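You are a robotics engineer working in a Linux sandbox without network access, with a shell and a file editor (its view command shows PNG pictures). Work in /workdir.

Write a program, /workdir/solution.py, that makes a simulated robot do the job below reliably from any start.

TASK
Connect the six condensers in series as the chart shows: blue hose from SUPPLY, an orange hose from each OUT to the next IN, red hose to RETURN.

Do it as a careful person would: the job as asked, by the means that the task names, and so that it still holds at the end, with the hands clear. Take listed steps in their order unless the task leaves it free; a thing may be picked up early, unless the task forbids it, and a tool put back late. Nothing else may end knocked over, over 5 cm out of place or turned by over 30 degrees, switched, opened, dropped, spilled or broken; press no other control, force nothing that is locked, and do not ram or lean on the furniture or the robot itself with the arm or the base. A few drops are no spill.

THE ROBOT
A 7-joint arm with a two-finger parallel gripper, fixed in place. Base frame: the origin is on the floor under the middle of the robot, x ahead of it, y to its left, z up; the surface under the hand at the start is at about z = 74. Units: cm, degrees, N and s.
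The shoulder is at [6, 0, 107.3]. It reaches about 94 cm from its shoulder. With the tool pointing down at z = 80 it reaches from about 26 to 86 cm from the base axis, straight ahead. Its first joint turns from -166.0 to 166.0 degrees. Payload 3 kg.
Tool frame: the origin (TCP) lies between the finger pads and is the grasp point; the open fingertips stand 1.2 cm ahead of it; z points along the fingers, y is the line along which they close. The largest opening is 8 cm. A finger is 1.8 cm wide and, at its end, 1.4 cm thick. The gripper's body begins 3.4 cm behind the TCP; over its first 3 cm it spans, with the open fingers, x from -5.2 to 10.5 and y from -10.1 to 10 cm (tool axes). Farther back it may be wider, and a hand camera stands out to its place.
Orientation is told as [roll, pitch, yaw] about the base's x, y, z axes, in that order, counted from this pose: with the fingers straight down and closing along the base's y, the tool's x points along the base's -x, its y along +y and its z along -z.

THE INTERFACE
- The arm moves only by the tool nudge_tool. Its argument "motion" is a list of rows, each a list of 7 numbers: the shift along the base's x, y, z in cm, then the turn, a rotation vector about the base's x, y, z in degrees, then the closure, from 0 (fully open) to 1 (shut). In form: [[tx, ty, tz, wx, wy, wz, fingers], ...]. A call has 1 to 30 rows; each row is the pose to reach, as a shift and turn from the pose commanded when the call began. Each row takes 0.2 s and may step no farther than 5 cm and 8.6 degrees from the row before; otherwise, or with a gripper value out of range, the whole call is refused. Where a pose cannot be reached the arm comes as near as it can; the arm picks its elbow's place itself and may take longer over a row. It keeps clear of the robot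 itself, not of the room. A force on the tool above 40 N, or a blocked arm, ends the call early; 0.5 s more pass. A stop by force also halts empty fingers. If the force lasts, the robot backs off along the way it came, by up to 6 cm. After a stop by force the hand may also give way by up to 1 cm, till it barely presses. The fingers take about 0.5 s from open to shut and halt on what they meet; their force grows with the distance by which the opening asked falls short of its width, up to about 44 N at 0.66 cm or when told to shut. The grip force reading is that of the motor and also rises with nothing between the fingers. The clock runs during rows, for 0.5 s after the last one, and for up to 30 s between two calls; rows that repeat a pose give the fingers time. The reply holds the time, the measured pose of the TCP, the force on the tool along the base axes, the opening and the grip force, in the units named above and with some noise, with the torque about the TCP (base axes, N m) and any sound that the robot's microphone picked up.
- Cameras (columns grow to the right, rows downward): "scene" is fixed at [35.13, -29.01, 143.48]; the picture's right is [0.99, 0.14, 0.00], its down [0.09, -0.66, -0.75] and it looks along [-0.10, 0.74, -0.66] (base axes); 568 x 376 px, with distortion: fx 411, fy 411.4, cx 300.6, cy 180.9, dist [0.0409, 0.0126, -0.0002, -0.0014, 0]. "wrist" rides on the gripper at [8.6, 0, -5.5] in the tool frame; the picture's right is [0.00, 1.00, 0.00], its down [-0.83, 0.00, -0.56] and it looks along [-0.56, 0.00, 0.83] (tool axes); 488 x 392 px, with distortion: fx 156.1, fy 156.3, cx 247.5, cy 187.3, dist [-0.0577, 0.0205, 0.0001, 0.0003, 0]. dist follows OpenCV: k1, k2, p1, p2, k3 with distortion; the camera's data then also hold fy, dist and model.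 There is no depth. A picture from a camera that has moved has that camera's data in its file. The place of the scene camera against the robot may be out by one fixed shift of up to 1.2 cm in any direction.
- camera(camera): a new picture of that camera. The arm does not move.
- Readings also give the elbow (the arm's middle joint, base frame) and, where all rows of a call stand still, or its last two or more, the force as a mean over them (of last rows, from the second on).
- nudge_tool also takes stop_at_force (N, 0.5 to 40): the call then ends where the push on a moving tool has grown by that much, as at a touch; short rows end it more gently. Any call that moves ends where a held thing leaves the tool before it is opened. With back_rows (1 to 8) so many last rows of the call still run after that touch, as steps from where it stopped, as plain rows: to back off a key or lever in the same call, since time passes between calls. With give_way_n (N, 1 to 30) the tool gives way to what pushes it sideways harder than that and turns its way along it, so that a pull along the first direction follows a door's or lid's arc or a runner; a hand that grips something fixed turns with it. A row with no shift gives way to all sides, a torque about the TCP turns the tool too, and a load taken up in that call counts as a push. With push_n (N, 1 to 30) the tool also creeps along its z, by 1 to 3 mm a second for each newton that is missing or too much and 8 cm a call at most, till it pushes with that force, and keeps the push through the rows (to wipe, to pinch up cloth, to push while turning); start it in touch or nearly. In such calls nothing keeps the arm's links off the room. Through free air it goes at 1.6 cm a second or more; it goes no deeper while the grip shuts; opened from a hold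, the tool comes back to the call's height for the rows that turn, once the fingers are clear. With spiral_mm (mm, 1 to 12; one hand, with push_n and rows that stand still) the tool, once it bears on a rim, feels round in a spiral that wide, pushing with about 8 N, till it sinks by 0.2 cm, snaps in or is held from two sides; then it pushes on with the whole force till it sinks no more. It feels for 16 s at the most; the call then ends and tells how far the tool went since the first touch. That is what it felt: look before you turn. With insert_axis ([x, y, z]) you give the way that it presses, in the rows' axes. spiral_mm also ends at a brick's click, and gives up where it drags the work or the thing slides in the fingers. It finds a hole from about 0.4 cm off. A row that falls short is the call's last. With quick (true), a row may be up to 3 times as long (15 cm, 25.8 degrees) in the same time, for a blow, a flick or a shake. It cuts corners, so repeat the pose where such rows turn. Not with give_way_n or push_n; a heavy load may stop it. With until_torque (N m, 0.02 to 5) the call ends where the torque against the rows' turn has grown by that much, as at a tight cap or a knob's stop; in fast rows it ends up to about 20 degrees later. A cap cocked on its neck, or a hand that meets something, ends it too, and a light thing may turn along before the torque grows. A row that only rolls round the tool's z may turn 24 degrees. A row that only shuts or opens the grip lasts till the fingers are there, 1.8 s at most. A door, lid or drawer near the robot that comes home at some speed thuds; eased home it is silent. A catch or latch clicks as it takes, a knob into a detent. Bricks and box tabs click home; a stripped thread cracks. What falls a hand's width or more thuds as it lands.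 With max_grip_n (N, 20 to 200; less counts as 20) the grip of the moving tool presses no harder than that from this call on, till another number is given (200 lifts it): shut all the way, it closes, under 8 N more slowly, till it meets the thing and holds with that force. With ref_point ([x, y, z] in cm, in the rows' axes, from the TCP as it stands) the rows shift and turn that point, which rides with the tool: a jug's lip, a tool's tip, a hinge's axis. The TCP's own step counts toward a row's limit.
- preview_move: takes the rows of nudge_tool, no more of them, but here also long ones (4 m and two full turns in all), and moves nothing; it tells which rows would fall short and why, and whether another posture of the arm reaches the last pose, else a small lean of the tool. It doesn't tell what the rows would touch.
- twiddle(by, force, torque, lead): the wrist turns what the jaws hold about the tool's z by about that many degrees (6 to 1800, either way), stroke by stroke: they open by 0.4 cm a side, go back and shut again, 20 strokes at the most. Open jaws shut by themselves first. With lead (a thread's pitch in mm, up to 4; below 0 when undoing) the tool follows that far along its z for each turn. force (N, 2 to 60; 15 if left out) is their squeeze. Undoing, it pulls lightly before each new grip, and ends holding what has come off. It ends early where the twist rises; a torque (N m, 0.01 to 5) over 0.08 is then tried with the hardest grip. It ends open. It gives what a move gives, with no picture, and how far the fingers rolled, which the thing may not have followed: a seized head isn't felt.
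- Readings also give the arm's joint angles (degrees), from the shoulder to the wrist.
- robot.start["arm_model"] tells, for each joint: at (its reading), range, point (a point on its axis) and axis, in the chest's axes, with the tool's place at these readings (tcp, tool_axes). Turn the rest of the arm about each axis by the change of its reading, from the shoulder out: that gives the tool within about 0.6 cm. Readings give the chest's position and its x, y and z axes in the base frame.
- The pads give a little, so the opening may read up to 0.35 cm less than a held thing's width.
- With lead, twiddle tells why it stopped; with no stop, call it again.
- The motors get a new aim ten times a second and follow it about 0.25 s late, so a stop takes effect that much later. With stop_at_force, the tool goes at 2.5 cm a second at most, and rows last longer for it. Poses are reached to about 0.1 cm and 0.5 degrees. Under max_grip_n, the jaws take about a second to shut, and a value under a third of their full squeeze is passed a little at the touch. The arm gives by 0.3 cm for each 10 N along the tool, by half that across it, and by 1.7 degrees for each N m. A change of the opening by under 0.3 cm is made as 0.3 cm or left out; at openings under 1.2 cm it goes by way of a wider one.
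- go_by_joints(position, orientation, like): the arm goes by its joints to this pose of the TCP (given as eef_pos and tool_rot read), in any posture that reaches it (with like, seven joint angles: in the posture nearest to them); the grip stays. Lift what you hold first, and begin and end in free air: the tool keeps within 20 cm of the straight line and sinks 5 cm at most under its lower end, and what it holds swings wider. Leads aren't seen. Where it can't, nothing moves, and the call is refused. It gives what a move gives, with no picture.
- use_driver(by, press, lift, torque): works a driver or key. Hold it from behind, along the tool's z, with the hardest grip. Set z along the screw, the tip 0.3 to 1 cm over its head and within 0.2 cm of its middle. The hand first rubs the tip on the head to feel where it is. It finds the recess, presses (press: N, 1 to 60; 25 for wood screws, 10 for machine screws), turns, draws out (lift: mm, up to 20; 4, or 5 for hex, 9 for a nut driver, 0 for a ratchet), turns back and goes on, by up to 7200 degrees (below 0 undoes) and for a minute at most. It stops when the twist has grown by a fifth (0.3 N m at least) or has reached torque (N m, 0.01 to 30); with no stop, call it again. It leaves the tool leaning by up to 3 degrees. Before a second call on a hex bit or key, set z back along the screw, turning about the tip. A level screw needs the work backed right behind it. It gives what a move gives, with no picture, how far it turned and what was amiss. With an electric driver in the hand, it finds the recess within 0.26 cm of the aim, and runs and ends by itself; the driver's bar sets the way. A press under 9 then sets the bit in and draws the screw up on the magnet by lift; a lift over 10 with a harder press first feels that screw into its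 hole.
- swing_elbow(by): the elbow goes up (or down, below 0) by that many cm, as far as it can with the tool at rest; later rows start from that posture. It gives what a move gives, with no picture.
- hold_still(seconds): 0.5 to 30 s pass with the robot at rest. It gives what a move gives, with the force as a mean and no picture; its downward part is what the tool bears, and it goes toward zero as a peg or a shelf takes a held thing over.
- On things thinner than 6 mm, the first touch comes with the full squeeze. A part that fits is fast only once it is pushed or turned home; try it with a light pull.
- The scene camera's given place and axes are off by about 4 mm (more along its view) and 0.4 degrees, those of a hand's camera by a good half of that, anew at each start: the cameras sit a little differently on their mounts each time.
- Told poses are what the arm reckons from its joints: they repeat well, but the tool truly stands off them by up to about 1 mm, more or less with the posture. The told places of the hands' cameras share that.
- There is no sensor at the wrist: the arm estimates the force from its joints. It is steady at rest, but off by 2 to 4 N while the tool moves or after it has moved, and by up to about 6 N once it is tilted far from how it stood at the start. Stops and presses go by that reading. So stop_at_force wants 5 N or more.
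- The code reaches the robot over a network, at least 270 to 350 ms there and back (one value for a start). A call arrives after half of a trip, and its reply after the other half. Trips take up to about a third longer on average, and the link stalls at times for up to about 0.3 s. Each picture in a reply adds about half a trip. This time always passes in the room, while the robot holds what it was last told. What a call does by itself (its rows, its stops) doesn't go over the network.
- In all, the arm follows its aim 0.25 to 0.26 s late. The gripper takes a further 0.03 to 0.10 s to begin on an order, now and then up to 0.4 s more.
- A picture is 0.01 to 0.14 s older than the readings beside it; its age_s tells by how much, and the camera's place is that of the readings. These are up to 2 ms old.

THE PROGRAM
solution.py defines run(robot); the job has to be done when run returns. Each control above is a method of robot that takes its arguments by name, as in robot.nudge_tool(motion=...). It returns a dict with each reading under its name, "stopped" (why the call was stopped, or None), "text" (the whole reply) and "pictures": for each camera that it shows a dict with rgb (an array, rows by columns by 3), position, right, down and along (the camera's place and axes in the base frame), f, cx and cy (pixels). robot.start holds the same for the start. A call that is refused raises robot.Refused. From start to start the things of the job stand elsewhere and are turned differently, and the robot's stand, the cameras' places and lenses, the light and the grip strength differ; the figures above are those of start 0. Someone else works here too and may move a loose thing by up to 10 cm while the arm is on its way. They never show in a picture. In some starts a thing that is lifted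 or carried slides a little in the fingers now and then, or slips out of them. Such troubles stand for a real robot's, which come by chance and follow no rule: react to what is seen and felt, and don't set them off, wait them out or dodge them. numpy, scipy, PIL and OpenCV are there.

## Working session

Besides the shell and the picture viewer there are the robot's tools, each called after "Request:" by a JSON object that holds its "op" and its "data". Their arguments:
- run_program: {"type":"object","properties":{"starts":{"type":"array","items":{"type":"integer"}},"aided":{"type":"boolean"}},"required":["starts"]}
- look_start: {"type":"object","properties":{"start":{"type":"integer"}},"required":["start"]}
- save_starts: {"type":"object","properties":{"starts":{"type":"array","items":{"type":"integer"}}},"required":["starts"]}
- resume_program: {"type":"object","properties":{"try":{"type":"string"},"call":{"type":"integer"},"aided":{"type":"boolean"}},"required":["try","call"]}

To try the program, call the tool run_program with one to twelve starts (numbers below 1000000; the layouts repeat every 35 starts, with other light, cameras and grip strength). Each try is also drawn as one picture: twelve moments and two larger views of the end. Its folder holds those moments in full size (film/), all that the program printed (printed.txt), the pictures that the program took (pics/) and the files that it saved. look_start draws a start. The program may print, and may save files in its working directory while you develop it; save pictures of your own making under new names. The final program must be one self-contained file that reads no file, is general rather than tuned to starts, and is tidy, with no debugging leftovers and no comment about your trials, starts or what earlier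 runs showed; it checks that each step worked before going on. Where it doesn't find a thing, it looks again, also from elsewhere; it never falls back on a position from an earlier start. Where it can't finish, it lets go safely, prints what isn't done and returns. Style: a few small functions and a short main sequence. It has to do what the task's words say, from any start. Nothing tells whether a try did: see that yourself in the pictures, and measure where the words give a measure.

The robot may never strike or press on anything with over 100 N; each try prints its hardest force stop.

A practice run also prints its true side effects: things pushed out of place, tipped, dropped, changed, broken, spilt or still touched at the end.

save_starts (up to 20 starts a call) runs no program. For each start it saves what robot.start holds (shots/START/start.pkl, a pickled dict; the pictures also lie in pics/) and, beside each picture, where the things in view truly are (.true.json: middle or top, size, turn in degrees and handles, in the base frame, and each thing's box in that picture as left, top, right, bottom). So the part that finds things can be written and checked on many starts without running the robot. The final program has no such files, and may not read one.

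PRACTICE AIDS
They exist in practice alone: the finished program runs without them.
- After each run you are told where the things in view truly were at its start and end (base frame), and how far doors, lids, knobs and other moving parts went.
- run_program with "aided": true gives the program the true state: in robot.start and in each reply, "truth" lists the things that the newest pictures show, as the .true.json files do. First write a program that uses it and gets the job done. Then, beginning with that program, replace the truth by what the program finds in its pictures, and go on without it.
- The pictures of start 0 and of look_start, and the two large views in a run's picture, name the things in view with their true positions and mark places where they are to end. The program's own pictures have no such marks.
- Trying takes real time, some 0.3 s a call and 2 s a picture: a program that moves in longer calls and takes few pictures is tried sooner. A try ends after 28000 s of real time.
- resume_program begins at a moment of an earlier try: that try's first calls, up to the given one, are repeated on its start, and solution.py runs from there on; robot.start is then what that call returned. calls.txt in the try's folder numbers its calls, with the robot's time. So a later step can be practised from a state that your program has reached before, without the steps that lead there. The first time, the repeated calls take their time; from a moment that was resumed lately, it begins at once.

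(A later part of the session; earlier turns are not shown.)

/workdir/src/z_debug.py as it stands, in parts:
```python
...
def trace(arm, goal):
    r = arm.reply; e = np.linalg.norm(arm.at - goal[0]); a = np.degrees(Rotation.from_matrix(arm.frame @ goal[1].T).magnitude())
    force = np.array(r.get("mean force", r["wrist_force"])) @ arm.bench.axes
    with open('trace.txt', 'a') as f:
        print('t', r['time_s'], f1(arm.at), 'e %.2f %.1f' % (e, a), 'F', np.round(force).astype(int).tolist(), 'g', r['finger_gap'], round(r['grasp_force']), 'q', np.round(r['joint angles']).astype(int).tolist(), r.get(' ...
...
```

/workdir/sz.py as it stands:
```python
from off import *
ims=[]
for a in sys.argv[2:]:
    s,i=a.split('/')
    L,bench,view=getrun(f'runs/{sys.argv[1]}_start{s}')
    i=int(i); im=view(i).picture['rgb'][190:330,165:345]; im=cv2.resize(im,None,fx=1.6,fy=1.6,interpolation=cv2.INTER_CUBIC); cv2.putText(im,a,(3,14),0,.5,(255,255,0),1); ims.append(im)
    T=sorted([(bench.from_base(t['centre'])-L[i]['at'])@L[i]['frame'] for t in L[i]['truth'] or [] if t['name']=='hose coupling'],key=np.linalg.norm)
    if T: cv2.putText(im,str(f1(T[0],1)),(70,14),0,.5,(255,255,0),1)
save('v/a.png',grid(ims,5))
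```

Request:
{"op": "run_program", "data": {"starts": [20,22,55,57,9,10,11,13,1,0,4,12], "aided": true}}

```text
start 20: the program ran to its end; ended at 1176 s after 616 calls; force stops 0; side effects: bank hose orange3 a is still touched; bank hose orange2 is still touched; picture: runs/025_start20/film.png
truly, at the start (base frame, cm): blue hose middle [40.3, 38.3, 74.4]; hose coupling middle [32.8, 33.4, 74.6], turned -34.0 degrees; hose coupling middle [36.4, 30.9, 74.6], turned -34.0 degrees; orange hose middle [26.1, 56.3, 74.4]; hose coupling middle [20.8, 48.8, 74.6], turned -21.0 degrees; hose coupling middle [24.9, 47.2, 74.6], turned -21.0 degrees; orange hose middle [35.5, 46.9, 76.2]; hose coupling middle [30.7, 46.5, 74.7], turned -55.0 degrees; hose coupling middle [33.2, 42.9, 74.7], turned -55.0 degrees; orange hose middle [61.6, 21.1, 74.4]; hose coupling middle [54.9, 20.3, 74.6], turned -52.0 degrees; hose coupling middle [57.5, 16.8, 74.6], turned -53.0 degrees; orange hose middle [47.2, 30.8, 74.4]; hose coupling middle [39.7, 26.7, 74.6], turned -52.0 degrees; hose coupling middle [42.4, 23.2, 74.6], turned -52.0 degrees; orange hose middle [67.9, 13.0, 74.4]
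truly, at the end (base frame, cm): blue hose middle [39.2, 52.8, 88.2]; hose coupling middle [36.5, 55.3, 79.8], turned -56.0 degrees; hose coupling middle [39.8, 52.0, 79.8], turned -55.0 degrees; orange hose middle [26.1, 56.4, 74.4]; hose coupling middle [20.8, 48.8, 74.7], turned -21.0 degrees; hose coupling middle [24.6, 47.4, 74.7], turned -25.0 degrees; orange hose middle [45.4, 50.0, 83.1]; hose coupling middle [42.1, 49.7, 79.8], turned 56.0 degrees; hose coupling middle [44.7, 47.2, 79.9], turned 57.0 degrees; orange hose middle [49.5, 42.6, 86.7]; hose coupling middle [47.1, 44.8, 82.3], turned -40.0 degrees; hose coupling middle [49.7, 42.0, 79.8], turned -50.0 degrees; orange hose middle [47.2, 30.8, 74.4]; hose coupling middle [39.7, 26.7, 74.6], turned -52.0 degrees; hose coupling middle [42.4, 23.2, 74.6], turned -52.0 degrees; red hose middle [52.4, 23.0, 74.4]
cap

start 22: the program ran to its end; ended at 1149 s after 610 calls; force stops 0; side effects: none; picture: runs/025_start22/film.png
truly, at the start (base frame, cm): blue hose middle [55.9, 33.1, 74.4]; hose coupling middle [46.7, 34.1, 74.6], turned -82.0 degrees; hose coupling middle [47.3, 29.7, 74.6], turned -82.0 degrees; orange hose middle [53.7, 54.5, 74.4]; hose coupling middle [44.9, 57.3, 74.6], turned -94.0 degrees; hose coupling middle [44.6, 52.9, 74.6], turned -94.0 degrees; orange hose middle [64.0, 35.9, 77.4]; hose coupling middle [56.2, 37.5, 74.6], turned -91.0 degrees; hose coupling middle [56.1, 33.1, 74.6], turned -91.0 degrees; orange hose middle [57.4, 4.9, 76.0]; hose coupling middle [54.3, 7.7, 74.6], turned -106.0 degrees; hose coupling middle [53.1, 3.5, 74.6], turned -106.0 degrees; orange hose middle [62.1, 23.5, 74.4]; hose coupling middle [55.0, 25.3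, 74.6], turned -93.0 degrees; hose coupling middle [54.7, 20.9, 74.6], turned -94.0 degrees; orange hose middle [63.8, 0.7, 74.8]
truly, at the end (base frame, cm): hose coupling middle [69.9, 40.9, 79.8], turned -98.0 degrees; orange hose middle [53.7, 54.5, 74.4]; hose coupling middle [44.9, 57.3, 74.6], turned -94.0 degrees; hose coupling middle [44.6, 52.9, 74.6], turned -94.0 degrees; orange hose middle [53.7, 30.7, 76.2]; hose coupling middle [61.8, 32.4, 74.7], turned 100.0 degrees; hose coupling middle [61.5, 33.9, 74.6], turned 91.0 degrees; orange hose middle [71.2, 35.7, 82.8]; hose coupling middle [69.9, 37.7, 79.8], turned 12.0 degrees; hose coupling middle [70.0, 34.0, 79.9], turned 20.0 degrees; orange hose middle [62.0, 23.7, 74.4]; hose coupling middle [54.6, 27.1, 74.7], turned -106.0 degrees; hose coupling middle [54.4, 20.8, 74.7], turned -92.0 degrees; orange hose middle [58.0, -1.0, 74.8]; hose coupling middle [53.5, 1.8, 74.7], turned -104.0 degrees; hose coupling middle [53.4, -3.9, 74.6], turned -89.0 degrees
cap

start 55: the program ran to its end; ended at 1137 s after 619 calls; force stops 0; side effects: none; picture: runs/025_start55/film.png
truly, at the start (base frame, cm): blue hose middle [40.3, 38.3, 74.4]; hose coupling middle [32.8, 33.4, 74.6], turned -34.0 degrees; hose coupling middle [36.4, 30.9, 74.6], turned -34.0 degrees; orange hose middle [26.1, 56.3, 74.4]; hose coupling middle [20.8, 48.8, 74.6], turned -21.0 degrees; hose coupling middle [24.9, 47.2, 74.6], turned -21.0 degrees; orange hose middle [35.5, 46.9, 76.2]; hose coupling middle [30.7, 46.5, 74.7], turned -55.0 degrees; hose coupling middle [33.2, 42.9, 74.7], turned -55.0 degrees; orange hose middle [61.6, 21.1, 74.4]; hose coupling middle [54.9, 20.3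, 74.6], turned -52.0 degrees; hose coupling middle [57.5, 16.8, 74.6], turned -53.0 degrees; orange hose middle [47.2, 30.8, 74.4]; hose coupling middle [39.7, 26.7, 74.6], turned -52.0 degrees; hose coupling middle [42.4, 23.2, 74.6], turned -52.0 degrees; orange hose middle [67.9, 13.0, 74.4]
truly, at the end (base frame, cm): blue hose middle [39.2, 52.9, 88.2]; hose coupling middle [36.5, 55.3, 79.8], turned -54.0 degrees; hose coupling middle [39.8, 52.0, 79.8], turned -55.0 degrees; orange hose middle [26.1, 56.3, 74.4]; hose coupling middle [20.8, 48.8, 74.6], turned -21.0 degrees; hose coupling middle [24.9, 47.2, 74.6], turned -21.0 degrees; orange hose middle [45.0, 47.8, 83.4]; hose coupling middle [42.1, 49.7, 79.8], turned 30.0 degrees; hose coupling middle [44.7, 47.1, 79.9], turned 28.0 degrees; orange hose middle [49.6, 43.1, 85.6]; hose coupling middle [47.0, 44.8, 79.9], turned -45.0 degrees; hose coupling middle [49.7, 42.1, 79.9], turned -48.0 degrees; orange hose middle [52.6, 39.3, 88.3]; hose coupling middle [51.9, 39.8, 79.8], turned -55.0 degrees; hose coupling middle [54.5, 37.1, 79.9], turned -54.0 degrees; orange hose middle [60.3, 28.8, 85.2]
cap

start 57: the program ran to its end; ended at 970 s after 524 calls; force stops 1, the hardest at 40 N; side effects: bank hose orange3 is still touched; picture: runs/025_start57/film.png
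truly, at the start (base frame, cm): blue hose middle [55.9, 33.1, 74.4]; hose coupling middle [46.7, 34.1, 74.6], turned -82.0 degrees; hose coupling middle [47.3, 29.7, 74.6], turned -82.0 degrees; orange hose middle [53.7, 54.5, 74.4]; hose coupling middle [44.9, 57.3, 74.6], turned -94.0 degrees; hose coupling middle [44.6, 52.9, 74.6], turned -94.0 degrees; orange hose middle [64.0, 35.9, 77.4]; hose coupling middle [56.2, 37.5, 74.6], turned -91.0 degrees; hose coupling middle [56.1, 33.1, 74.6], turned -91.0 degrees; orange hose middle [57.4, 4.9, 76.0]; hose coupling middle [54.3, 7.7, 74.6], turned -106.0 degrees; hose coupling middle [53.1, 3.5, 74.6], turned -106.0 degrees; orange hose middle [62.1, 23.5, 74.4]; hose coupling middle [55.0, 25.3, 74.6], turned -93.0 degrees; hose coupling middle [54.7, 20.9, 74.6], turned -94.0 degrees; orange hose middle [63.8, 0.7, 74.8]
truly, at the end (base frame, cm): blue hose middle [70.2, 43.2, 88.8]; hose coupling middle [69.9, 45.6, 79.8], turned -102.0 degrees; hose coupling middle [69.9, 41.0, 79.8], turned -99.0 degrees; orange hose middle [53.7, 54.6, 74.4]; hose coupling middle [44.9, 57.3, 74.7], turned -93.0 degrees; hose coupling middle [44.6, 52.9, 74.7], turned -93.0 degrees; orange hose middle [47.6, 44.8, 76.1]; hose coupling middle [52.9, 38.9, 74.7], turned 20.0 degrees; hose coupling middle [55.8, 44.2, 74.8], turned 43.0 degrees; orange hose middle [52.1, -11.5, 86.9]; hose coupling middle [55.5, -11.2, 75.9], turned 106.0 degrees; hose coupling middle [53.8, -9.0, 85.5], turned -33.0 degrees; orange hose middle [70.4, 36.7, 87.1]; hose coupling middle [69.9, 37.8, 79.8], turned -100.0 degrees; hose coupling middle [69.9, 33.9, 79.8], turned -102.0 degrees; orange hose middle [54.7, -0.3, 74.8]
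cap

start 9: the program ran to its end; ended at 1298 s after 691 calls; force stops 0; side effects: bank hose orange2 b is still touched; bank hose orange4 is still touched; picture: runs/025_start9/film.png
truly, at the start (base frame, cm): blue hose middle [32.1, 56.4, 74.4]; hose coupling middle [23.8, 52.4, 74.6], turned -50.0 degrees; hose coupling middle [26.6, 49.0, 74.6], turned -50.0 degrees; orange hose middle [18.6, 69.0, 74.4]; hose coupling middle [10.2, 65.2, 74.6], turned -52.0 degrees; hose coupling middle [12.9, 61.7, 74.6], turned -52.0 degrees; orange hose middle [29.9, 64.5, 74.4]; hose coupling middle [27.3, 65.4, 74.7], turned -82.0 degrees; hose coupling middle [27.9, 61.0, 74.6], turned -81.0 degrees; orange hose middle [52.0, 39.4, 74.4]; hose coupling middle [43.9, 35.6, 74.6], turned -53.0 degrees; hose coupling middle [46.5, 32.1, 74.6], turned -53.0 degrees; orange hose middle [41.2, 56.8, 78.0]; hose coupling middle [38.0, 50.6, 74.7], turned -19.0 degrees; hose coupling middle [42.0, 49.1, 74.6], turned -21.0 degrees; orange hose middle [62.2, 32.1, 74.4]
truly, at the end (base frame, cm): blue hose middle [32.4, 71.3, 88.8]; hose coupling middle [34.1, 69.7, 79.8], turned 126.0 degrees; hose coupling middle [30.7, 72.8, 79.8], turned 127.0 degrees; orange hose middle [18.6, 69.0, 74.4]; hose coupling middle [10.2, 65.2, 74.6], turned -52.0 degrees; hose coupling middle [12.9, 61.7, 74.6], turned -52.0 degrees; orange hose middle [26.7, 55.2, 74.4]; hose coupling middle [24.2, 54.0, 74.7], turned -37.0 degrees; hose coupling middle [28.3, 51.5, 74.7], turned -27.0 degrees; orange hose middle [52.0, 39.4, 74.4]; hose coupling middle [43.9, 35.6, 74.6], turned -53.0 degrees; hose coupling middle [46.5, 32.1, 74.6], turned -53.0 degrees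; orange hose middle [33.4, 49.3, 75.6]; hose coupling middle [25.7, 48.7, 74.7], turned -110.0 degrees; hose coupling middle [27.1, 44.2, 74.7], turned -87.0 degrees; orange hose middle [62.2, 32.1, 74.4]
cap

start 10: the program ran to its end; ended at 1098 s after 555 calls; force stops 0; side effects: none; picture: runs/025_start10/film.png
truly, at the start (base frame, cm): blue hose middle [32.7, 60.0, 76.8]; hose coupling middle [24.0, 59.1, 74.6], turned -66.0 degrees; hose coupling middle [25.8, 55.0, 74.6], turned -66.0 degrees; orange hose middle [8.7, 76.1, 74.4]; hose coupling middle [1.8, 70.0, 74.6], turned -35.0 degrees; hose coupling middle [5.4, 67.5, 74.6], turned -35.0 degrees; orange hose middle [24.4, 72.0, 79.3]; hose coupling middle [19.4, 69.6, 74.6], turned -42.0 degrees; hose coupling middle [22.7, 66.7, 74.6], turned -42.0 degrees; orange hose middle [47.9, 38.8, 76.0]; hose coupling middle [47.8, 42.0, 74.7], turned -160.0 degrees; hose coupling middle [44.3, 41.0, 74.8], turned -161.0 degrees; orange hose middle [28.1, 54.7, 74.4]; hose coupling middle [19.0, 53.1, 74.6], turned -66.0 degrees; hose coupling middle [20.8, 49.1, 74.6], turned -67.0 degrees; orange hose middle [51.5, 32.7, 74.4]
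truly, at the end (base frame, cm): blue hose middle [24.2, 72.9, 85.4]; hose coupling middle [28.6, 73.8, 79.9], turned -41.0 degrees; orange hose middle [7.6, 76.6, 74.4]; hose coupling middle [1.6, 69.9, 74.7], turned -28.0 degrees; hose coupling middle [4.0, 68.2, 74.7], turned -35.0 degrees; orange hose middle [17.1, 69.7, 76.8]; hose coupling middle [10.8, 68.0, 74.7], turned -110.0 degrees; hose coupling middle [12.3, 65.6, 74.8], turned -109.0 degrees; orange hose middle [31.7, 70.0, 83.1]; hose coupling middle [30.8, 71.5, 79.8], turned 31.0 degrees; hose coupling middle [33.7, 68.9, 79.9], turned -3.0 degrees; orange hose middle [37.4, 65.4, 88.8]; hose coupling middle [35.8, 66.5, 79.8], turned -55.0 degrees; hose coupling middle [38.5, 63.8, 79.8], turned -55.0 degrees; orange hose middle [51.5, 32.7, 74.4]; red hose middle [40.8, 49.5, 74.4]
cap

start 11: the program ran to its end; ended at 1094 s after 588 calls; force stops 0; side effects: none; picture: runs/025_start11/film.png
truly, at the start (base frame, cm): blue hose middle [31.9, 54.4, 74.4]; hose coupling middle [23.5, 50.5, 74.6], turned -51.0 degrees; hose coupling middle [26.3, 47.1, 74.6], turned -51.0 degrees; orange hose middle [18.7, 64.7, 74.4]; hose coupling middle [10.1, 62.8, 74.6], turned -73.0 degrees; hose coupling middle [11.4, 58.6, 74.6], turned -73.0 degrees; orange hose middle [28.1, 64.4, 75.2]; hose coupling middle [23.2, 61.7, 74.6], turned -22.0 degrees; hose coupling middle [27.2, 59.9, 74.6], turned -24.0 degrees; orange hose middle [55.2, 42.7, 77.9]; hose coupling middle [47.7, 41.9, 74.6], turned -53.0 degrees; hose coupling middle [50.4, 38.4, 74.7], turned -53.0 degrees; orange hose middle [43.0, 52.6, 75.4]; hose coupling middle [38.5, 52.4, 74.6], turned -56.0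 degrees; hose coupling middle [41.0, 48.8, 74.6], turned -53.0 degrees; orange hose middle [59.1, 35.0, 74.4]
truly, at the end (base frame, cm): blue hose middle [31.8, 71.5, 88.8]; hose coupling middle [29.9, 72.9, 79.8], turned -49.0 degrees; hose coupling middle [33.3, 69.7, 79.8], turned -37.0 degrees; orange hose middle [43.4, 57.8, 85.9]; hose coupling middle [42.0, 55.5, 75.9], turned -31.0 degrees; hose coupling middle [48.7, 55.3, 79.8], turned -33.0 degrees; orange hose middle [42.9, 60.4, 85.2]; hose coupling middle [40.8, 62.7, 79.9], turned -67.0 degrees; hose coupling middle [43.6, 60.2, 79.9], turned -59.0 degrees; orange hose middle [55.2, 42.7, 77.9]; hose coupling middle [47.7, 41.9, 74.6], turned -53.0 degrees; hose coupling middle [50.4, 38.4, 74.7], turned -53.0 degrees; orange hose middle [37.9, 67.1, 83.6]; hose coupling middle [35.7, 67.4, 79.9], turned 76.0 degrees; hose coupling middle [38.4, 65.1, 79.9], turned 105.0 degrees; orange hose middle [59.1, 35.0, 74.4]
cap

start 13: the program ran to its end; ended at 1014 s after 513 calls; force stops 4, the hardest at 43 N; side effects: bank hose orange2 a is still touched; picture: runs/025_start13/film.png
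truly, at the start (base frame, cm): blue hose middle [30.7, 57.8, 74.4]; hose coupling middle [24.1, 56.2, 74.6], turned -38.0 degrees; hose coupling middle [27.3, 53.5, 74.6], turned -39.0 degrees; orange hose middle [16.2, 65.6, 74.4]; hose coupling middle [7.6, 62.1, 74.6], turned -54.0 degrees; hose coupling middle [10.2, 58.6, 74.6], turned -54.0 degrees; orange hose middle [21.8, 55.4, 74.4]; hose coupling middle [17.5, 48.9, 74.6], turned -43.0 degrees; hose coupling middle [20.7, 45.9, 74.6], turned -42.0 degrees; orange hose middle [51.5, 32.0, 74.4]; hose coupling middle [42.3, 31.3, 74.6], turned -71.0 degrees; hose coupling middle [43.7, 27.1, 74.6], turned -72.0 degrees; orange hose middle [36.6, 51.9, 75.5]; hose coupling middle [33.9, 50.0, 74.8], turned -23.0 degrees; hose coupling middle [37.8, 48.4, 74.6], turned -21.0 degrees; orange hose middle [59.0, 33.8, 77.6]
truly, at the end (base frame, cm): blue hose middle [28.9, 69.2, 85.3]; hose coupling middle [25.3, 71.7, 79.8], turned -43.0 degrees; hose coupling middle [28.6, 68.5, 79.8], turned -43.0 degrees; orange hose middle [16.2, 65.6, 74.4]; hose coupling middle [7.6, 62.1, 74.6], turned -54.0 degrees; hose coupling middle [10.2, 58.6, 74.6], turned -54.0 degrees; orange hose middle [35.7, 59.6, 85.3]; hose coupling middle [31.9, 54.1, 81.9], turned -53.0 degrees; hose coupling middle [34.7, 56.4, 76.0], turned -46.0 degrees; orange hose middle [51.5, 32.0, 74.4]; orange hose middle [32.1, 64.5, 83.2]; hose coupling middle [30.9, 66.2, 79.9], turned 7.0 degrees; hose coupling middle [33.8, 63.7, 80.0], turned 11.0 degrees; orange hose middle [59.0, 33.8, 77.6]; hose coupling middle [51.2, 32.1, 74.6], turned -52.0 degrees; red hose middle [37.6, 41.7, 74.4]
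cap

start 1: the program ran to its end; ended at 1193 s after 641 calls; force stops 1, the hardest at 40 N; side effects: none; picture: runs/025_start1/film.png
truly, at the start (base frame, cm): blue hose middle [31.6, 49.1, 74.7]; hose coupling middle [25.7, 47.2, 74.6], turned -67.0 degrees; hose coupling middle [27.3, 43.2, 74.6], turned -68.0 degrees; orange hose middle [10.7, 60.4, 74.4]; hose coupling middle [2.9, 55.6, 74.6], turned -45.0 degrees; hose coupling middle [6.0, 52.5, 74.6], turned -45.0 degrees; orange hose middle [21.4, 47.5, 74.4]; hose coupling middle [14.6, 41.3, 74.6], turned -36.0 degrees; hose coupling middle [18.2, 38.7, 74.6], turned -37.0 degrees; orange hose middle [52.5, 28.5, 76.0]; hose coupling middle [49.1, 29.1, 74.6], turned -60.0 degrees; orange hose middle [36.5, 43.4, 74.6]; hose coupling middle [31.3, 40.7, 74.6], turned -40.0 degrees; hose coupling middle [34.8, 38.0, 74.6], turned -38.0 degrees; orange hose middle [54.1, 21.3, 74.6]; red hose middle [48.5, 35.0, 77.9]
truly, at the end (base frame, cm): blue hose middle [28.5, 62.5, 86.2]; hose coupling middle [27.8, 62.8, 79.8], turned -58.0 degrees; hose coupling middle [31.0, 59.5, 79.9], turned -53.0 degrees; orange hose middle [10.7, 60.4, 74.4]; hose coupling middle [2.9, 55.6, 74.6], turned -45.0 degrees; hose coupling middle [6.0, 52.5, 74.6], turned -45.0 degrees; orange hose middle [39.7, 51.7, 88.9]; hose coupling middle [38.2, 52.2, 79.9], turned -57.0 degrees; hose coupling middle [40.8, 49.5, 80.0], turned -62.0 degrees; orange hose middle [45.1, 46.0, 82.8]; hose coupling middle [43.0, 47.1, 79.9], turned -51.0 degrees; hose coupling middle [45.9, 44.7, 79.7], turned -7.0 degrees; orange hose middle [35.1, 56.1, 85.2]; hose coupling middle [33.3, 57.2, 79.9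], turned -57.0 degrees; hose coupling middle [36.0, 54.5, 80.0], turned -41.0 degrees; red hose middle [48.5, 35.0, 77.9]
cap

start 0: the program ran to its end; ended at 1142 s after 608 calls; force stops 0; side effects: none; picture: runs/025_start0/film.png
truly, at the start (base frame, cm): blue hose middle [23.0, 48.5, 74.4]; hose coupling middle [15.0, 46.8, 74.6], turned -29.0 degrees; hose coupling middle [18.8, 44.6, 74.6], turned -29.0 degrees; orange hose middle [10.7, 61.5, 74.4]; hose coupling middle [2.4, 63.6, 74.6], turned -52.0 degrees; hose coupling middle [5.2, 60.1, 74.6], turned -51.0 degrees; orange hose middle [15.9, 55.0, 75.7]; hose coupling middle [9.1, 53.0, 74.7], turned -38.0 degrees; hose coupling middle [12.4, 50.3, 74.7], turned -42.0 degrees; orange hose middle [34.9, 26.7, 74.4]; hose coupling middle [30.3, 19.1, 74.6], turned -18.0 degrees; hose coupling middle [32.2, 18.0, 74.6], turned -29.0 degrees; orange hose middle [29.6, 45.9, 78.6]; hose coupling middle [24.3, 41.1, 74.7], turned -33.0 degrees; hose coupling middle [28.1, 38.8, 74.6], turned -33.0 degrees; orange hose middle [48.7, 16.4, 74.4]
truly, at the end (base frame, cm): blue hose middle [21.2, 60.8, 85.2]; hose coupling middle [19.6, 61.7, 79.9], turned -49.0 degrees; orange hose middle [32.5, 54.5, 84.3]; hose coupling middle [26.9, 54.6, 79.8], turned 13.0 degrees; hose coupling middle [29.7, 52.0, 79.8], turned 50.0 degrees; orange hose middle [23.7, 56.1, 85.7]; hose coupling middle [21.9, 59.5, 79.8], turned -62.0 degrees; hose coupling middle [24.6, 56.9, 79.9], turned -47.0 degrees; orange hose middle [34.9, 26.7, 74.4]; hose coupling middle [30.3, 19.1, 74.6], turned -18.0 degrees; hose coupling middle [32.2, 18.0, 74.6], turned -29.0 degrees; orange hose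 middle [29.5, 38.8, 77.3]; hose coupling middle [21.2, 37.8, 74.8], turned -66.0 degrees; hose coupling middle [24.8, 31.7, 74.8], turned -57.0 degrees; orange hose middle [48.7, 16.4, 74.4]; hose coupling middle [39.6, 14.9, 74.6], turned -67.0 degrees
cap

start 4: the program ran to its end; ended at 1071 s after 572 calls; force stops 0; side effects: none; picture: runs/025_start4/film.png
truly, at the start (base frame, cm): blue hose middle [58.3, 14.6, 74.4]; hose coupling middle [49.1, 15.5, 74.6], turned -81.0 degrees; hose coupling middle [49.8, 11.2, 74.6], turned -82.0 degrees; orange hose middle [69.4, 21.9, 76.7]; hose coupling middle [66.6, 30.2, 74.6], turned -127.0 degrees; hose coupling middle [64.1, 27.0, 74.7], turned -128.0 degrees; orange hose middle [59.2, 25.6, 74.4]; hose coupling middle [50.6, 29.9, 74.6], turned -89.0 degrees; hose coupling middle [50.7, 25.5, 74.6], turned -89.0 degrees; orange hose middle [68.6, -15.5, 74.7]; hose coupling middle [64.6, -10.3, 74.6], turned -106.0 degrees; hose coupling middle [63.4, -14.6, 74.6], turned -106.0 degrees; orange hose middle [68.5, 6.7, 76.4]; hose coupling middle [61.6, 8.3, 74.6], turned -84.0 degrees; hose coupling middle [62.0, 3.8, 74.7], turned -84.0 degrees; orange hose middle [64.1, -27.3, 74.4]
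truly, at the end (base frame, cm): blue hose middle [74.5, 22.7, 88.8]; hose coupling middle [74.2, 25.1, 79.8], turned -97.0 degrees; hose coupling middle [74.3, 20.4, 79.8], turned -98.0 degrees; orange hose middle [60.4, 11.6, 76.3]; hose coupling middle [52.5, 8.7, 74.7], turned -39.0 degrees; hose coupling middle [53.0, 11.5, 74.7], turned -70.0 degrees; orange hose middle [74.2, -1.1, 88.2]; hose coupling middle [74.6, 3.2, 79.8], turned -104.0 degrees; hose coupling middle [74.5, -0.6, 79.9], turned -101.0 degrees; orange hose middle [74.3, 6.7, 85.1]; hose coupling middle [74.5, 10.2, 79.8], turned -99.0 degrees; hose coupling middle [74.5, 6.4, 79.9], turned -97.0 degrees; orange hose middle [72.5, 15.1, 86.9]; hose coupling middle [74.4, 17.3, 80.1], turned -90.0 degrees; hose coupling middle [74.4, 13.5, 80.0], turned -64.0 degrees; red hose middle [58.5, -0.7, 74.4]
cap

start 12: the program ran to its end; ended at 1042 s after 540 calls; force stops 0; side effects: none; picture: runs/025_start12/film.png
truly, at the start (base frame, cm): blue hose middle [48.7, 39.9, 74.6]; hose coupling middle [44.0, 34.6, 74.6], turned -23.0 degrees; hose coupling middle [47.8, 32.8, 74.6], turned -25.0 degrees; orange hose middle [36.3, 45.0, 74.4]; hose coupling middle [27.0, 44.9, 74.6], turned -75.0 degrees; hose coupling middle [28.2, 40.5, 74.6], turned -75.0 degrees; orange hose middle [42.7, 45.3, 76.6]; hose coupling middle [34.2, 43.4, 74.6], turned -59.0 degrees; hose coupling middle [36.6, 39.5, 74.6], turned -59.0 degrees; orange hose middle [67.2, 18.9, 74.4]; hose coupling middle [59.5, 17.6, 74.6], turned -65.0 degrees; hose coupling middle [61.2, 13.7, 74.6], turned -66.0 degrees; orange hose middle [52.1, 31.6, 74.4]; hose coupling middle [43.7,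 27.2, 74.6], turned -32.0 degrees; hose coupling middle [47.4, 24.9, 74.6], turned -32.0 degrees; orange hose middle [73.8, 11.5, 74.7]
truly, at the end (base frame, cm): blue hose middle [48.9, 50.5, 86.6]; hose coupling middle [46.7, 51.9, 79.8], turned -53.0 degrees; hose coupling middle [50.0, 48.6, 79.9], turned -51.0 degrees; orange hose middle [36.1, 45.0, 74.4]; hose coupling middle [26.7, 44.9, 74.7], turned -76.0 degrees; hose coupling middle [28.3, 39.9, 74.6], turned -71.0 degrees; orange hose middle [57.4, 38.1, 88.1]; hose coupling middle [57.0, 41.2, 79.8], turned -40.0 degrees; hose coupling middle [59.6, 38.4, 79.8], turned -29.0 degrees; orange hose middle [53.4, 45.1, 87.4]; hose coupling middle [52.1, 46.2, 79.8], turned -39.0 degrees; hose coupling middle [54.8, 43.5, 79.8], turned -38.0 degrees; orange hose middle [52.1, 31.6, 74.4]; hose coupling middle [43.7, 27.2, 74.6], turned -32.0 degrees; hose coupling middle [47.4, 24.9, 74.7], turned -32.0 degrees; orange hose middle [67.6, 7.9, 74.9]
cap
```

```bash
cd /workdir && python3 sm.py 025 | sed 's/ J[-0-9]*>[-0-9]*/j/g'
```

```text
== 0jj
 L0@107 D12 g19(0.77)H out2.8/51 p0.S c(5.4,-4.5,-2.9|0.81) g27(0.85)H out2.7/43...S
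 L2@533 g36(0.85)H out2.4/58 p2.S c(3.5,-4.3,-2.2|0.9) g44(0.88)H out1.8/50H out2.2/51...S
 L4@920 D53 D59 g66(0.85)H out2.7/50 p5.S unplug unplug!POP g90(0.86)H out2.6/48 p5. regripS unplug!POP p5@@.S c(-1.1,-4.3,-2.0|0.9) g109(0.9)H out2.8/41.S
 L6@2225 g118(0.81)!blk END@2402
== 1jj
 L0@107 D12 g19(0.78)H out2.6/47 p0.S c(0.9,-4.5,-3.0|0.78) g27(0.77)H out3.0/47.S
 L2@622 g36(0.87)H out2.7/53 p2.S c(3.1,-4.3,-0.7|0.82) g44(0.65)H.S
 L4@946 g52(0.86)H out2.7/48 p4.S c(3.9,-3.5,1.2|0.74) g60(0.72) c(3.0,-4.2,-0.5|0.8)j g66(0.79)H.S
 L6@1293 D73 D79j D85 D91 D97!blkjj D103jjj D109!40N g116(0.85)H out2.2/55H out3.1/51 p6@@@@. regripS c(3.7,0.5,1.0|0.62) END@2420
== 4jjj
 L0@119j D12 g19(0.76)H out2.6/53 p0.S c(4.5,-4.1,-1.6|0.72) g27(0.83)H out2.8/43.S
 L2@632 D35 g42(0.87)H out2.2/47H out2.7/47 p2.S c(3.8,-4.6,-2.4|0.85) g51(0.86)H out2.3/54H out2.1/55...S hooked hooked
 L4@1224j D60 g67(0.86)H out2.7/52 p4.S c(4.0,-0.8,2.1|0.67) g75(0.6)H.S
 L6@1716 D82j D88 g95(0.85)H out2.7/39 p6.S c(5.8,-4.5,-2.8|0.83) g103(0.84)H out2.7/45..S
 L8@2305 END@2403
== 9jj
 L0@109 D12 g19(0.77)H out2.6/49 p0jj fetch0 [] D32 g39(0.77)H out2.6/49 p0.S c(3.7,-4.2,-1.5|0.75)j g47(0.83)H.S
 L2@900 D54 D60 D66 g73(0.88)H out2.6/48H out2.7/47 y0/62 g79(0.87)H out2.7/63H out2.8/64 y33/56 g85(0.88)!slip y0/48 g89(0.87)H out2.8/47H out2.8/48 y-25/62 g95(0.87)!slip y30/48 g99(0.87)!slip y20/64 g103(0.86)!slipj D109 g116(0.87)H out2.7/45H out2.7/45 p3@@@@!slipj fetch0 [] g130(0.88)H out2.8/46H out2.7/46 y0/62 g136(0.88)H END@2409
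== 10jj
 L0@108 D12 D18 D24 g31(0.79)H out2.5/55 p0.S c(3.6,-4.5,-2.9|0.76) g39(0.83)H out2.7/49.S
 L2@951j g48(0.81)H out2.6/45H out2.5/48 p3@@@@j. regrip regripS c(-1.9,-4.3,-1.7|0.58) g57(0.78)H out2.9/31.S
 L4@1551 g66(0.32)j g73(0.86)H out2.7/46 p4j.S c(4.4,-4.1,-1.6|0.87) g81(0.84)H out2.7/43.S
 L6@1967 D89jjjjjjj g96(0.21) D102 END@2411
== 11jj
 L0@103 g13(0.79)H out2.7/49 p0.S c(4.0,-4.2,-1.8|0.79) g21(0.78)H out3.2/46. regripS
 L2@462 D29 D35 g42(0.87)H out2.5/50 p3@@@@.S c(2.6,-4.0,0.5|0.81) g50(0.76)H.S
 L4@1188 g58(0.87)H out2.7/47 p5.S c(-0.4,-4.5,-2.6|0.91)j g66(0.85)H out1.9/42 c(0.1,-4.5,-2.7|0.9) g73(0.88)H out2.1/28H out2.6/47j c(0.1,-4.5,-2.5|0.91) g81(0.84)H out2.0/47 unplug!POP g89(0.87)H out2.8/42 p4j.S c(4.3,-3.3,1.3|0.78) g97(0.65)H.S
 L6@2161 g105(0.86)H out2.6/47 p7j.S END@2403
== 12jjj
 L0@115j D12 g19(0.78)H out2.8/55 p0.S c(1.0,-4.4,-2.7|0.8)j g27(0.86)H out2.7/46.S
 L2@633j D35jjj g42(0.88)H out2.7/47 p3@@@@jj. regripSjjj unplug!POP p3@@..........j fetch0 [] g69(0.87)H out2.7/48 p3jj.Sjj c(-2.2,-4.3,-2.3|0.91)j g77(0.89)H out2.7/44.S
 L4@2042 g86(0.86)H out2.6/52 p5jjjj.S c(-2.8,-4.5,-2.8|0.88) g94(0.87)H out2.5/50.S
 L6@2393 END@2456
== 13jj
 L0@106 D12 g19(0.82)H out2.7/48 p1.S c(-0.5,-4.5,-2.9|0.82) g27(0.79)H out2.9/48.S
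 L2@669 D35 g42(0.65)H out2.6/47 p3@@@@.S c(-1.4,-3.8,1.1|0.54) g50(0.44)H. regrip regrip.......... c(-1.7,-4.3,-0.3|0.52)!40N c(-1.6,-4.3,-0.3|0.52)!40N unplug c(-1.3,-4.2,-0.2|0.61) g69(0.71) unplug c(-1.1,-4.1,-0.5|0.64) g75(0.75)H.S
 L4@2047 g83(0.86)H out2.6/48 p4.......... END@2514
== 20jj
 L0@116 D12 D18jjjjjjjjjjj D24 g31(0.72) D37 g44(0.78)H out2.6/49 p0.S c(4.0,-4.5,-2.8|0.8) g52(0.87)H out2.7/44.S
 L2@1167 D60 g67(0.71)j D76 g83(0.86)H out1.3/49 y0/62 g88(0.87)H out2.6/63 p3@@@@. regripSj c(0.8,-4.8,0.4|0.78) g96(0.68)H.S
 L4@1991 D103 g110(0.88)H out2.7/46 p5.S c(-0.4,-4.5,-2.8|0.91) g118(0.86)H out2.8/46 END@2417
== 22jj
 L0@99j D12 g19(0.79)H out2.6/48 p0.Sj c(4.2,-4.2,-1.7|0.8) g27(0.87)H out2.7/42.S
 L2@587j g36(0.85) y0/62 g40(0.88) y33/56 g44(0.88)H out1.2/65 y0/48 g49(0.87)H out2.6/53H out2.7/48 y-25/62 g55(0.86)!slip y30/48 g59(0.88)H out1.2/47 y20/64 g64(0.88)H out3.0/62H out2.7/64j D72 g79(0.88)H out2.7/46H out2.7/45 y0/62 g85(0.88)H out2.6/62 p3@@@@j..Sj c(1.3,-4.3,-1.7|0.83) g93(0.85)H out2.5/36...........S
 L4@2061j D103 D109 END@2407
== 55jj
 L0@114 D12 D18 g25(0.78)H out2.6/47 p0.S c(4.1,-4.5,-2.8|0.8) g33(0.83)H out2.6/45.S
 L2@740 D41 g48(0.85)H out1.6/45 y0/62 g53(0.85)H out1.8/58 y33/56 g58(0.87)H out3.0/58 p3@@@@.S c(-0.9,-4.0,0.4|0.8) g66(0.63)H.S
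 L4@1429 D73 g80(0.88)H out2.7/46 p5.S c(-0.5,-4.5,-2.7|0.9) g88(0.89)H out2.6/44...S
 L6@1830 g97(0.87)H out2.7/42 p6.Sjj c(2.8,-4.3,-2.0|0.87) g105(0.75)H out2.7/42.S
 L8@2195 g114(0.87)H out2.7/47 p8.S END@2420
== 57jj
 L0@112j D12 g19(0.79)H out2.4/49H out2.8/48 p0.Sj c(3.6,-4.1,-1.6|0.76) g28(0.8)H out2.6/46.S
 L2@717j g37(0.86)H out2.7/45 p2.Sj c(1.7,-4.5,-2.8|0.88) g45(0.82)H out2.8/42.S
 L4@1076j D53!40N D59!thud D65 g72(0.36) y0/62 g76(0.65)H out2.5/75H out2.9/47 p5@@@@j.S!POPj V92:.#### lost[5] fetch4 [([18.0, 6.0, 10.0], 0.92)]j g104(0.58) y0/62 g108(0.24) END@2411
```

```bash
cd /workdir && cat > tt.sh <<'E'
#!/bin/sh
# tt.sh RUN START picfrom picto : trace between pictures
awk -v a=$3 -v b=$4 '/^# pic/{p=$3} p>=a && p<b' runs/$1_start$2/trace.txt | grep -v "^# found\|^# pair\|^# shift" | sed 's/ q \[[^]]*\]//; s/stopped in row \([0-9]*\): the force on the tool/STOP\1/' | cut -c1-${W:-140}
E
chmod +x tt.sh; ./tt.sh 025 9 72 90
```

```text
# pic 72 wall 1321
# choices [(10.84, False, [18.0, -22.0, -4.0]), (9.69, True, [18.0, -22.0, -4.0]), (9.46, True, [15.0, -21.0, -4.0]), (6.26, False, [-0.0, -
# grasp (0.63, [3.97, -18.01, -3.25], [0.26, -0.63, -0.73], [0.01, -0.02, -1.0], 2.6, True)
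t 738.4 [55.01, -16.98, 13.0] e 0.01 0.1 F [2, 1, 1] g 2.61 0  
t 740.2 [37.98, -17.32, 12.61] e 0.07 0.1 F [0, 0, 0] g 2.61 0  
t 742.1 [20.98, -17.58, 12.35] e 0.05 0.4 F [1, 1, 0] g 2.61 0  
t 744.0 [3.84, -17.92, 12.05] e 0.08 0.3 F [1, -1, 1] g 2.61 0  
t 745.4 [3.89, -17.87, 3.64] e 0.11 0.4 F [1, -1, 2] g 2.61 0  
t 748.1 [3.94, -17.88, -0.21] e 0.09 0.3 F [2, 1, 0] g 2.61 0  
# pic 73 wall 1397
# close [4.23, -18.62, -4.13] [0.38, -0.92, 0.02] -> [4.23, -18.62, -4.14] [0.38, -0.92, 0.03] [4.25, -18.64, -3.87] 0.88
t 750.4 [3.94, -17.97, -1.46] e 0.02 0.4 F [2, 1, -1] g 2.61 0  
t 752.0 [3.92, -17.99, -2.65] e 0.05 0.5 F [1, 1, -1] g 2.61 0  
t 753.8 [3.91, -17.96, -2.77] e 1.00 0.0 F [2, 0, 0] g 2.61 0  STOP5 changed by as much as was asked; the commanded pose now lies on the row
# touch -0.5
t 755.1 [3.92, -17.97, -2.76] e 0.09 0.0 F [2, 0, -1] g 2.61 0  
t 756.8 [3.99, -18.0, -2.76] e 0.08 0.0 F [2, 1, -1] g 1.16 18  
t 758.4 [3.99, -18.0, -2.76] e 0.00 0.0 F [1, 1, 0] g 1.09 36  
# held [-0.48, 0.0, 1.46] [0.74, -0.0, 0.67]
# pic 74 wall 1427
# in hand [-0.48, 0.0, 1.46] [0.74, -0.0, 0.67] -> [-0.45, -0.03, 1.46] 48.55 1.03
# EV out2.6/48
t 760.5 [3.98, -17.99, -2.76] e 0.01 0.0 F [1, 1, 0] g 2.61 0  
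t 762.1 [3.99, -17.97, -1.46] e 0.04 0.4 F [2, 0, 1] g 2.61 0  
t 763.7 [3.95, -17.96, -2.65] e 0.05 0.1 F [1, 1, 1] g 2.61 0  
t 765.6 [3.92, -17.96, -2.79] e 0.98 0.1 F [1, 1, 2] g 2.61 0  STOP5 changed by as much as was asked; the commanded pose now lies on the row
# touch -0.48
t 766.9 [3.98, -18.01, -2.78] e 0.13 0.0 F [1, 1, 1] g 2.61 0  
t 768.6 [4.0, -18.02, -2.78] e 0.01 0.4 F [0, 1, 1] g 1.19 18  
t 769.7 [4.0, -18.02, -2.78] e 0.00 0.0 F [0, 0, 1] g 1.16 36  
# held [-0.44, 0.0, 1.45] [0.75, 0.0, 0.67]
# pic 75 wall 1464
# in hand [-0.44, 0.0, 1.45] [0.75, 0.0, 0.67] -> [-0.48, 0.08, 1.47] 47.51 1.03
# EV out2.7/47
t 771.4 [4.0, -18.0, -2.43] e 0.07 0.0 F [1, 0, 0] g 1.16 36  
t 773.1 [3.98, -17.99, -2.4] e 0.04 0.0 F [1, 0, 0] g 2.64 0  
t 775.4 [3.84, -17.85, 5.6] e 0.06 0.0 F [0, 1, 0] g 2.64 0  
t 777.5 [-2.69, -16.64, 11.98] e 0.08 0.3 F [0, 2, 1] g 1.35 0  
t 778.7 [-2.8, -16.5, 11.99] e 0.13 0.4 F [0, 1, 1] g 1.35 0  
# pic 76 wall 1483
t 781.0 [4.22, -12.7, 11.99] e 0.08 0.3 F [0, 1, -1] g 1.35 0  
# pic 77 wall 1486
t 783.2 [12.24, -16.59, 12.03] e 0.04 0.3 F [1, 2, 0] g 1.35 0  
# pic 78 wall 1490
# EV y0/62
# grasp (0.12, [4.41, -17.73, -3.19], [0.19, -0.41, -0.89], [-0.0, 0.02, -1.0], 2.6, True)
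t 789.2 [4.42, -17.83, 3.79] e 0.03 0.2 F [1, 1, 0] g 2.64 0  
t 791.9 [4.39, -17.81, -0.23] e 0.06 0.2 F [1, 0, 0] g 2.64 0  
# pic 79 wall 1505
# close [4.71, -18.4, -4.08] [0.4, -0.92, -0.02] -> [4.71, -18.4, -4.05] [0.4, -0.91, 0.01] [4.72, -18.38, -4.07] 0.87
t 794.2 [4.42, -17.69, -1.37] e 0.04 0.4 F [2, 0, 0] g 2.64 0  
t 795.6 [4.36, -17.73, -2.57] e 0.05 0.0 F [2, 0, 1] g 2.64 0  
t 797.8 [4.35, -17.68, -2.78] e 0.90 0.2 F [2, 0, 2] g 2.64 0  STOP6 changed by as much as was asked; the commanded pose now lies on the row
# touch -0.4
t 799.1 [4.35, -17.68, -2.77] e 0.09 0.1 F [2, 0, 1] g 2.64 0  
t 801.3 [4.35, -17.68, -2.76] e 0.01 0.1 F [2, 0, 0] g 1.16 21  
t 803.0 [4.35, -17.68, -2.76] e 0.00 0.0 F [2, 0, 0] g 1.12 36  
# held [0.08, -0.0, 1.52] [0.88, -0.0, 0.47]
# pic 80 wall 1526
# in hand [0.08, -0.0, 1.52] [0.88, -0.0, 0.47] -> [0.05, 0.03, 1.53] 63.84 1.03
# EV out2.7/63
t 805.1 [4.35, -17.68, -2.75] e 0.01 0.0 F [2, 0, 0] g 2.61 0  
t 806.8 [4.45, -17.67, -1.35] e 0.08 0.2 F [2, 1, 0] g 2.61 0  
t 808.3 [4.29, -17.62, -2.6] e 0.11 0.1 F [2, 0, 2] g 2.61 0  
t 810.5 [4.33, -17.64, -2.78] e 0.90 0.1 F [2, 1, 2] g 2.61 0  STOP7 changed by as much as was asked; the commanded pose now lies on the row
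# touch -0.4
t 811.8 [4.33, -17.64, -2.76] e 0.08 0.0 F [2, 1, 1] g 2.61 0  
t 813.5 [4.33, -17.65, -2.75] e 0.01 0.4 F [2, 1, 0] g 1.16 17  
t 815.0 [4.32, -17.65, -2.75] e 0.01 0.0 F [2, 1, 0] g 1.12 36  
# held [0.09, -0.0, 1.53] [0.88, 0.0, 0.47]
# pic 81 wall 1552
# in hand [0.09, -0.0, 1.53] [0.88, 0.0, 0.47] -> [0.11, 0.02, 1.55] 64.13 1.03
# EV out2.8/64
t 816.9 [4.39, -17.6, -2.43] e 0.03 0.0 F [1, 1, 0] g 1.12 36  
t 818.5 [4.38, -17.61, -2.44] e 0.02 0.0 F [1, 1, 0] g 2.61 0  
t 820.8 [4.35, -17.53, 5.59] e 0.06 0.0 F [1, 2, 1] g 2.61 0  
t 822.6 [-2.34, -16.4, 12.01] e 0.06 0.2 F [2, 1, -1] g 1.32 0  
t 823.9 [-2.27, -16.36, 12.0] e 0.05 0.4 F [1, 1, -1] g 1.32 0  
# pic 82 wall 1565
t 826.2 [4.71, -12.39, 12.02] e 0.02 0.2 F [1, 0, 0] g 1.32 0  
# pic 83 wall 1569
t 828.5 [12.73, -16.45, 11.89] e 0.12 0.2 F [1, 0, 1] g 1.32 0  
# pic 84 wall 1573
# EV y33/56
# grasp (0.76, [4.2, -17.74, -3.19], [0.47, -0.3, -0.83], [-0.0, 0.0, -1.0], 3.63, True)
t 836.0 [4.25, -17.69, 3.89] e 0.12 0.4 F [2, 1, 0] g 3.63 0  
t 838.6 [4.11, -17.79, -0.19] e 0.10 0.3 F [2, 0, 0] g 3.63 0  
# pic 85 wall 1587
# close [4.95, -18.23, -4.09] [0.41, -0.91, -0.0] -> [4.97, -18.24, -4.11] [0.41, -0.91, 0.01] [5.02, -18.28, -3.89] 0.88
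t 841.0 [4.24, -17.69, -1.5] e 0.09 0.2 F [2, -1, 1] g 3.63 0  
t 842.4 [4.21, -17.74, -2.56] e 0.06 0.1 F [2, 0, 0] g 3.63 0  
t 844.5 [4.2, -17.73, -2.84] e 0.88 0.1 F [3, 0, 2] g 3.63 0  STOP6 changed by as much as was asked; the commanded pose now lies on the row'
# touch -0.38
t 845.8 [4.2, -17.73, -2.82] e 0.08 0.1 F [2, 0, 1] g 3.63 0  
t 848.7 [4.02, -17.64, -2.26] e 0.59 0.5 F [2, 0, 4] g 0.0 4  stopped in row 1: the held thing left the tool; the commanded pose is now the 
t 850.4 [4.02, -17.64, -2.26] e 0.00 0.0 F [2, 0, 0] g 3.6 0  
t 852.4 [3.97, -17.53, 5.77] e 0.04 0.1 F [1, 0, -1] g 3.6 0  
t 855.1 [-2.02, -16.16, 11.94] e 0.09 0.2 F [1, 1, 0] g 1.29 0  
t 856.4 [-2.12, -16.26, 12.06] e 0.10 0.3 F [1, 1, 1] g 1.29 0  
# pic 86 wall 1615
t 858.7 [5.03, -12.25, 11.95] e 0.09 0.2 F [-1, 0, -1] g 1.29 0  
# pic 87 wall 1618
t 861.0 [12.93, -16.24, 11.98] e 0.03 0.2 F [1, 0, -2] g 1.29 0  
# pic 88 wall 1621
# EV y0/48
# grasp (0.12, [4.73, -17.94, -3.16], [0.41, -0.46, -0.79], [-0.02, 0.07, -1.0], 2.6, True)
t 866.8 [12.92, -16.24, 11.98] e 0.02 0.0 F [1, 0, -2] g 2.61 0  
t 869.1 [3.66, -16.83, 12.03] e 0.06 0.3 F [1, -1, -1] g 2.61 0  
t 870.6 [3.52, -16.86, 3.64] e 0.10 0.2 F [1, 0, 0] g 2.61 0  
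t 873.4 [4.29, -17.52, -0.16] e 0.09 0.4 F [2, 0, 0] g 2.61 0  
# pic 89 wall 1639
# close [5.12, -18.38, -4.09] [0.63, -0.77, -0.07] -> [5.16, -18.38, -4.14] [0.63, -0.78, 0.04] [5.2, -18.45, -3.88] 0.87
t 875.8 [4.32, -17.43, -1.59] e 0.03 0.4 F [2, 1, 0] g 2.61 0  
t 877.3 [4.63, -17.74, -2.72] e 0.06 0.1 F [2, 1, 0] g 2.61 0  
t 879.3 [4.62, -17.72, -2.79] e 1.01 0.1 F [2, 1, 3] g 2.61 0  STOP6 changed by as much as was asked; the commanded pose now lies on the row
# touch -0.51
t 880.5 [4.61, -17.72, -2.77] e 0.08 0.1 F [2, 1, 2] g 2.61 0  
t 882.9 [4.6, -17.74, -2.77] e 0.02 0.1 F [2, 1, 1] g 1.16 16  
t 883.9 [4.59, -17.74, -2.77] e 0.01 0.0 F [2, 1, 1] g 1.09 36  
# held [-0.35, -0.0, 1.57] [0.74, 0.0, 0.67]
```

```bash
cd /workdir && python3 sz.py 025 9/73 9/74 9/75 9/79 9/80 9/81 9/85 9/89 9/90 9/91 9/116 9/117 9/118 22/50 22/51 22/65 22/66 22/80 22/81 22/86
```

```text
(no output)
```

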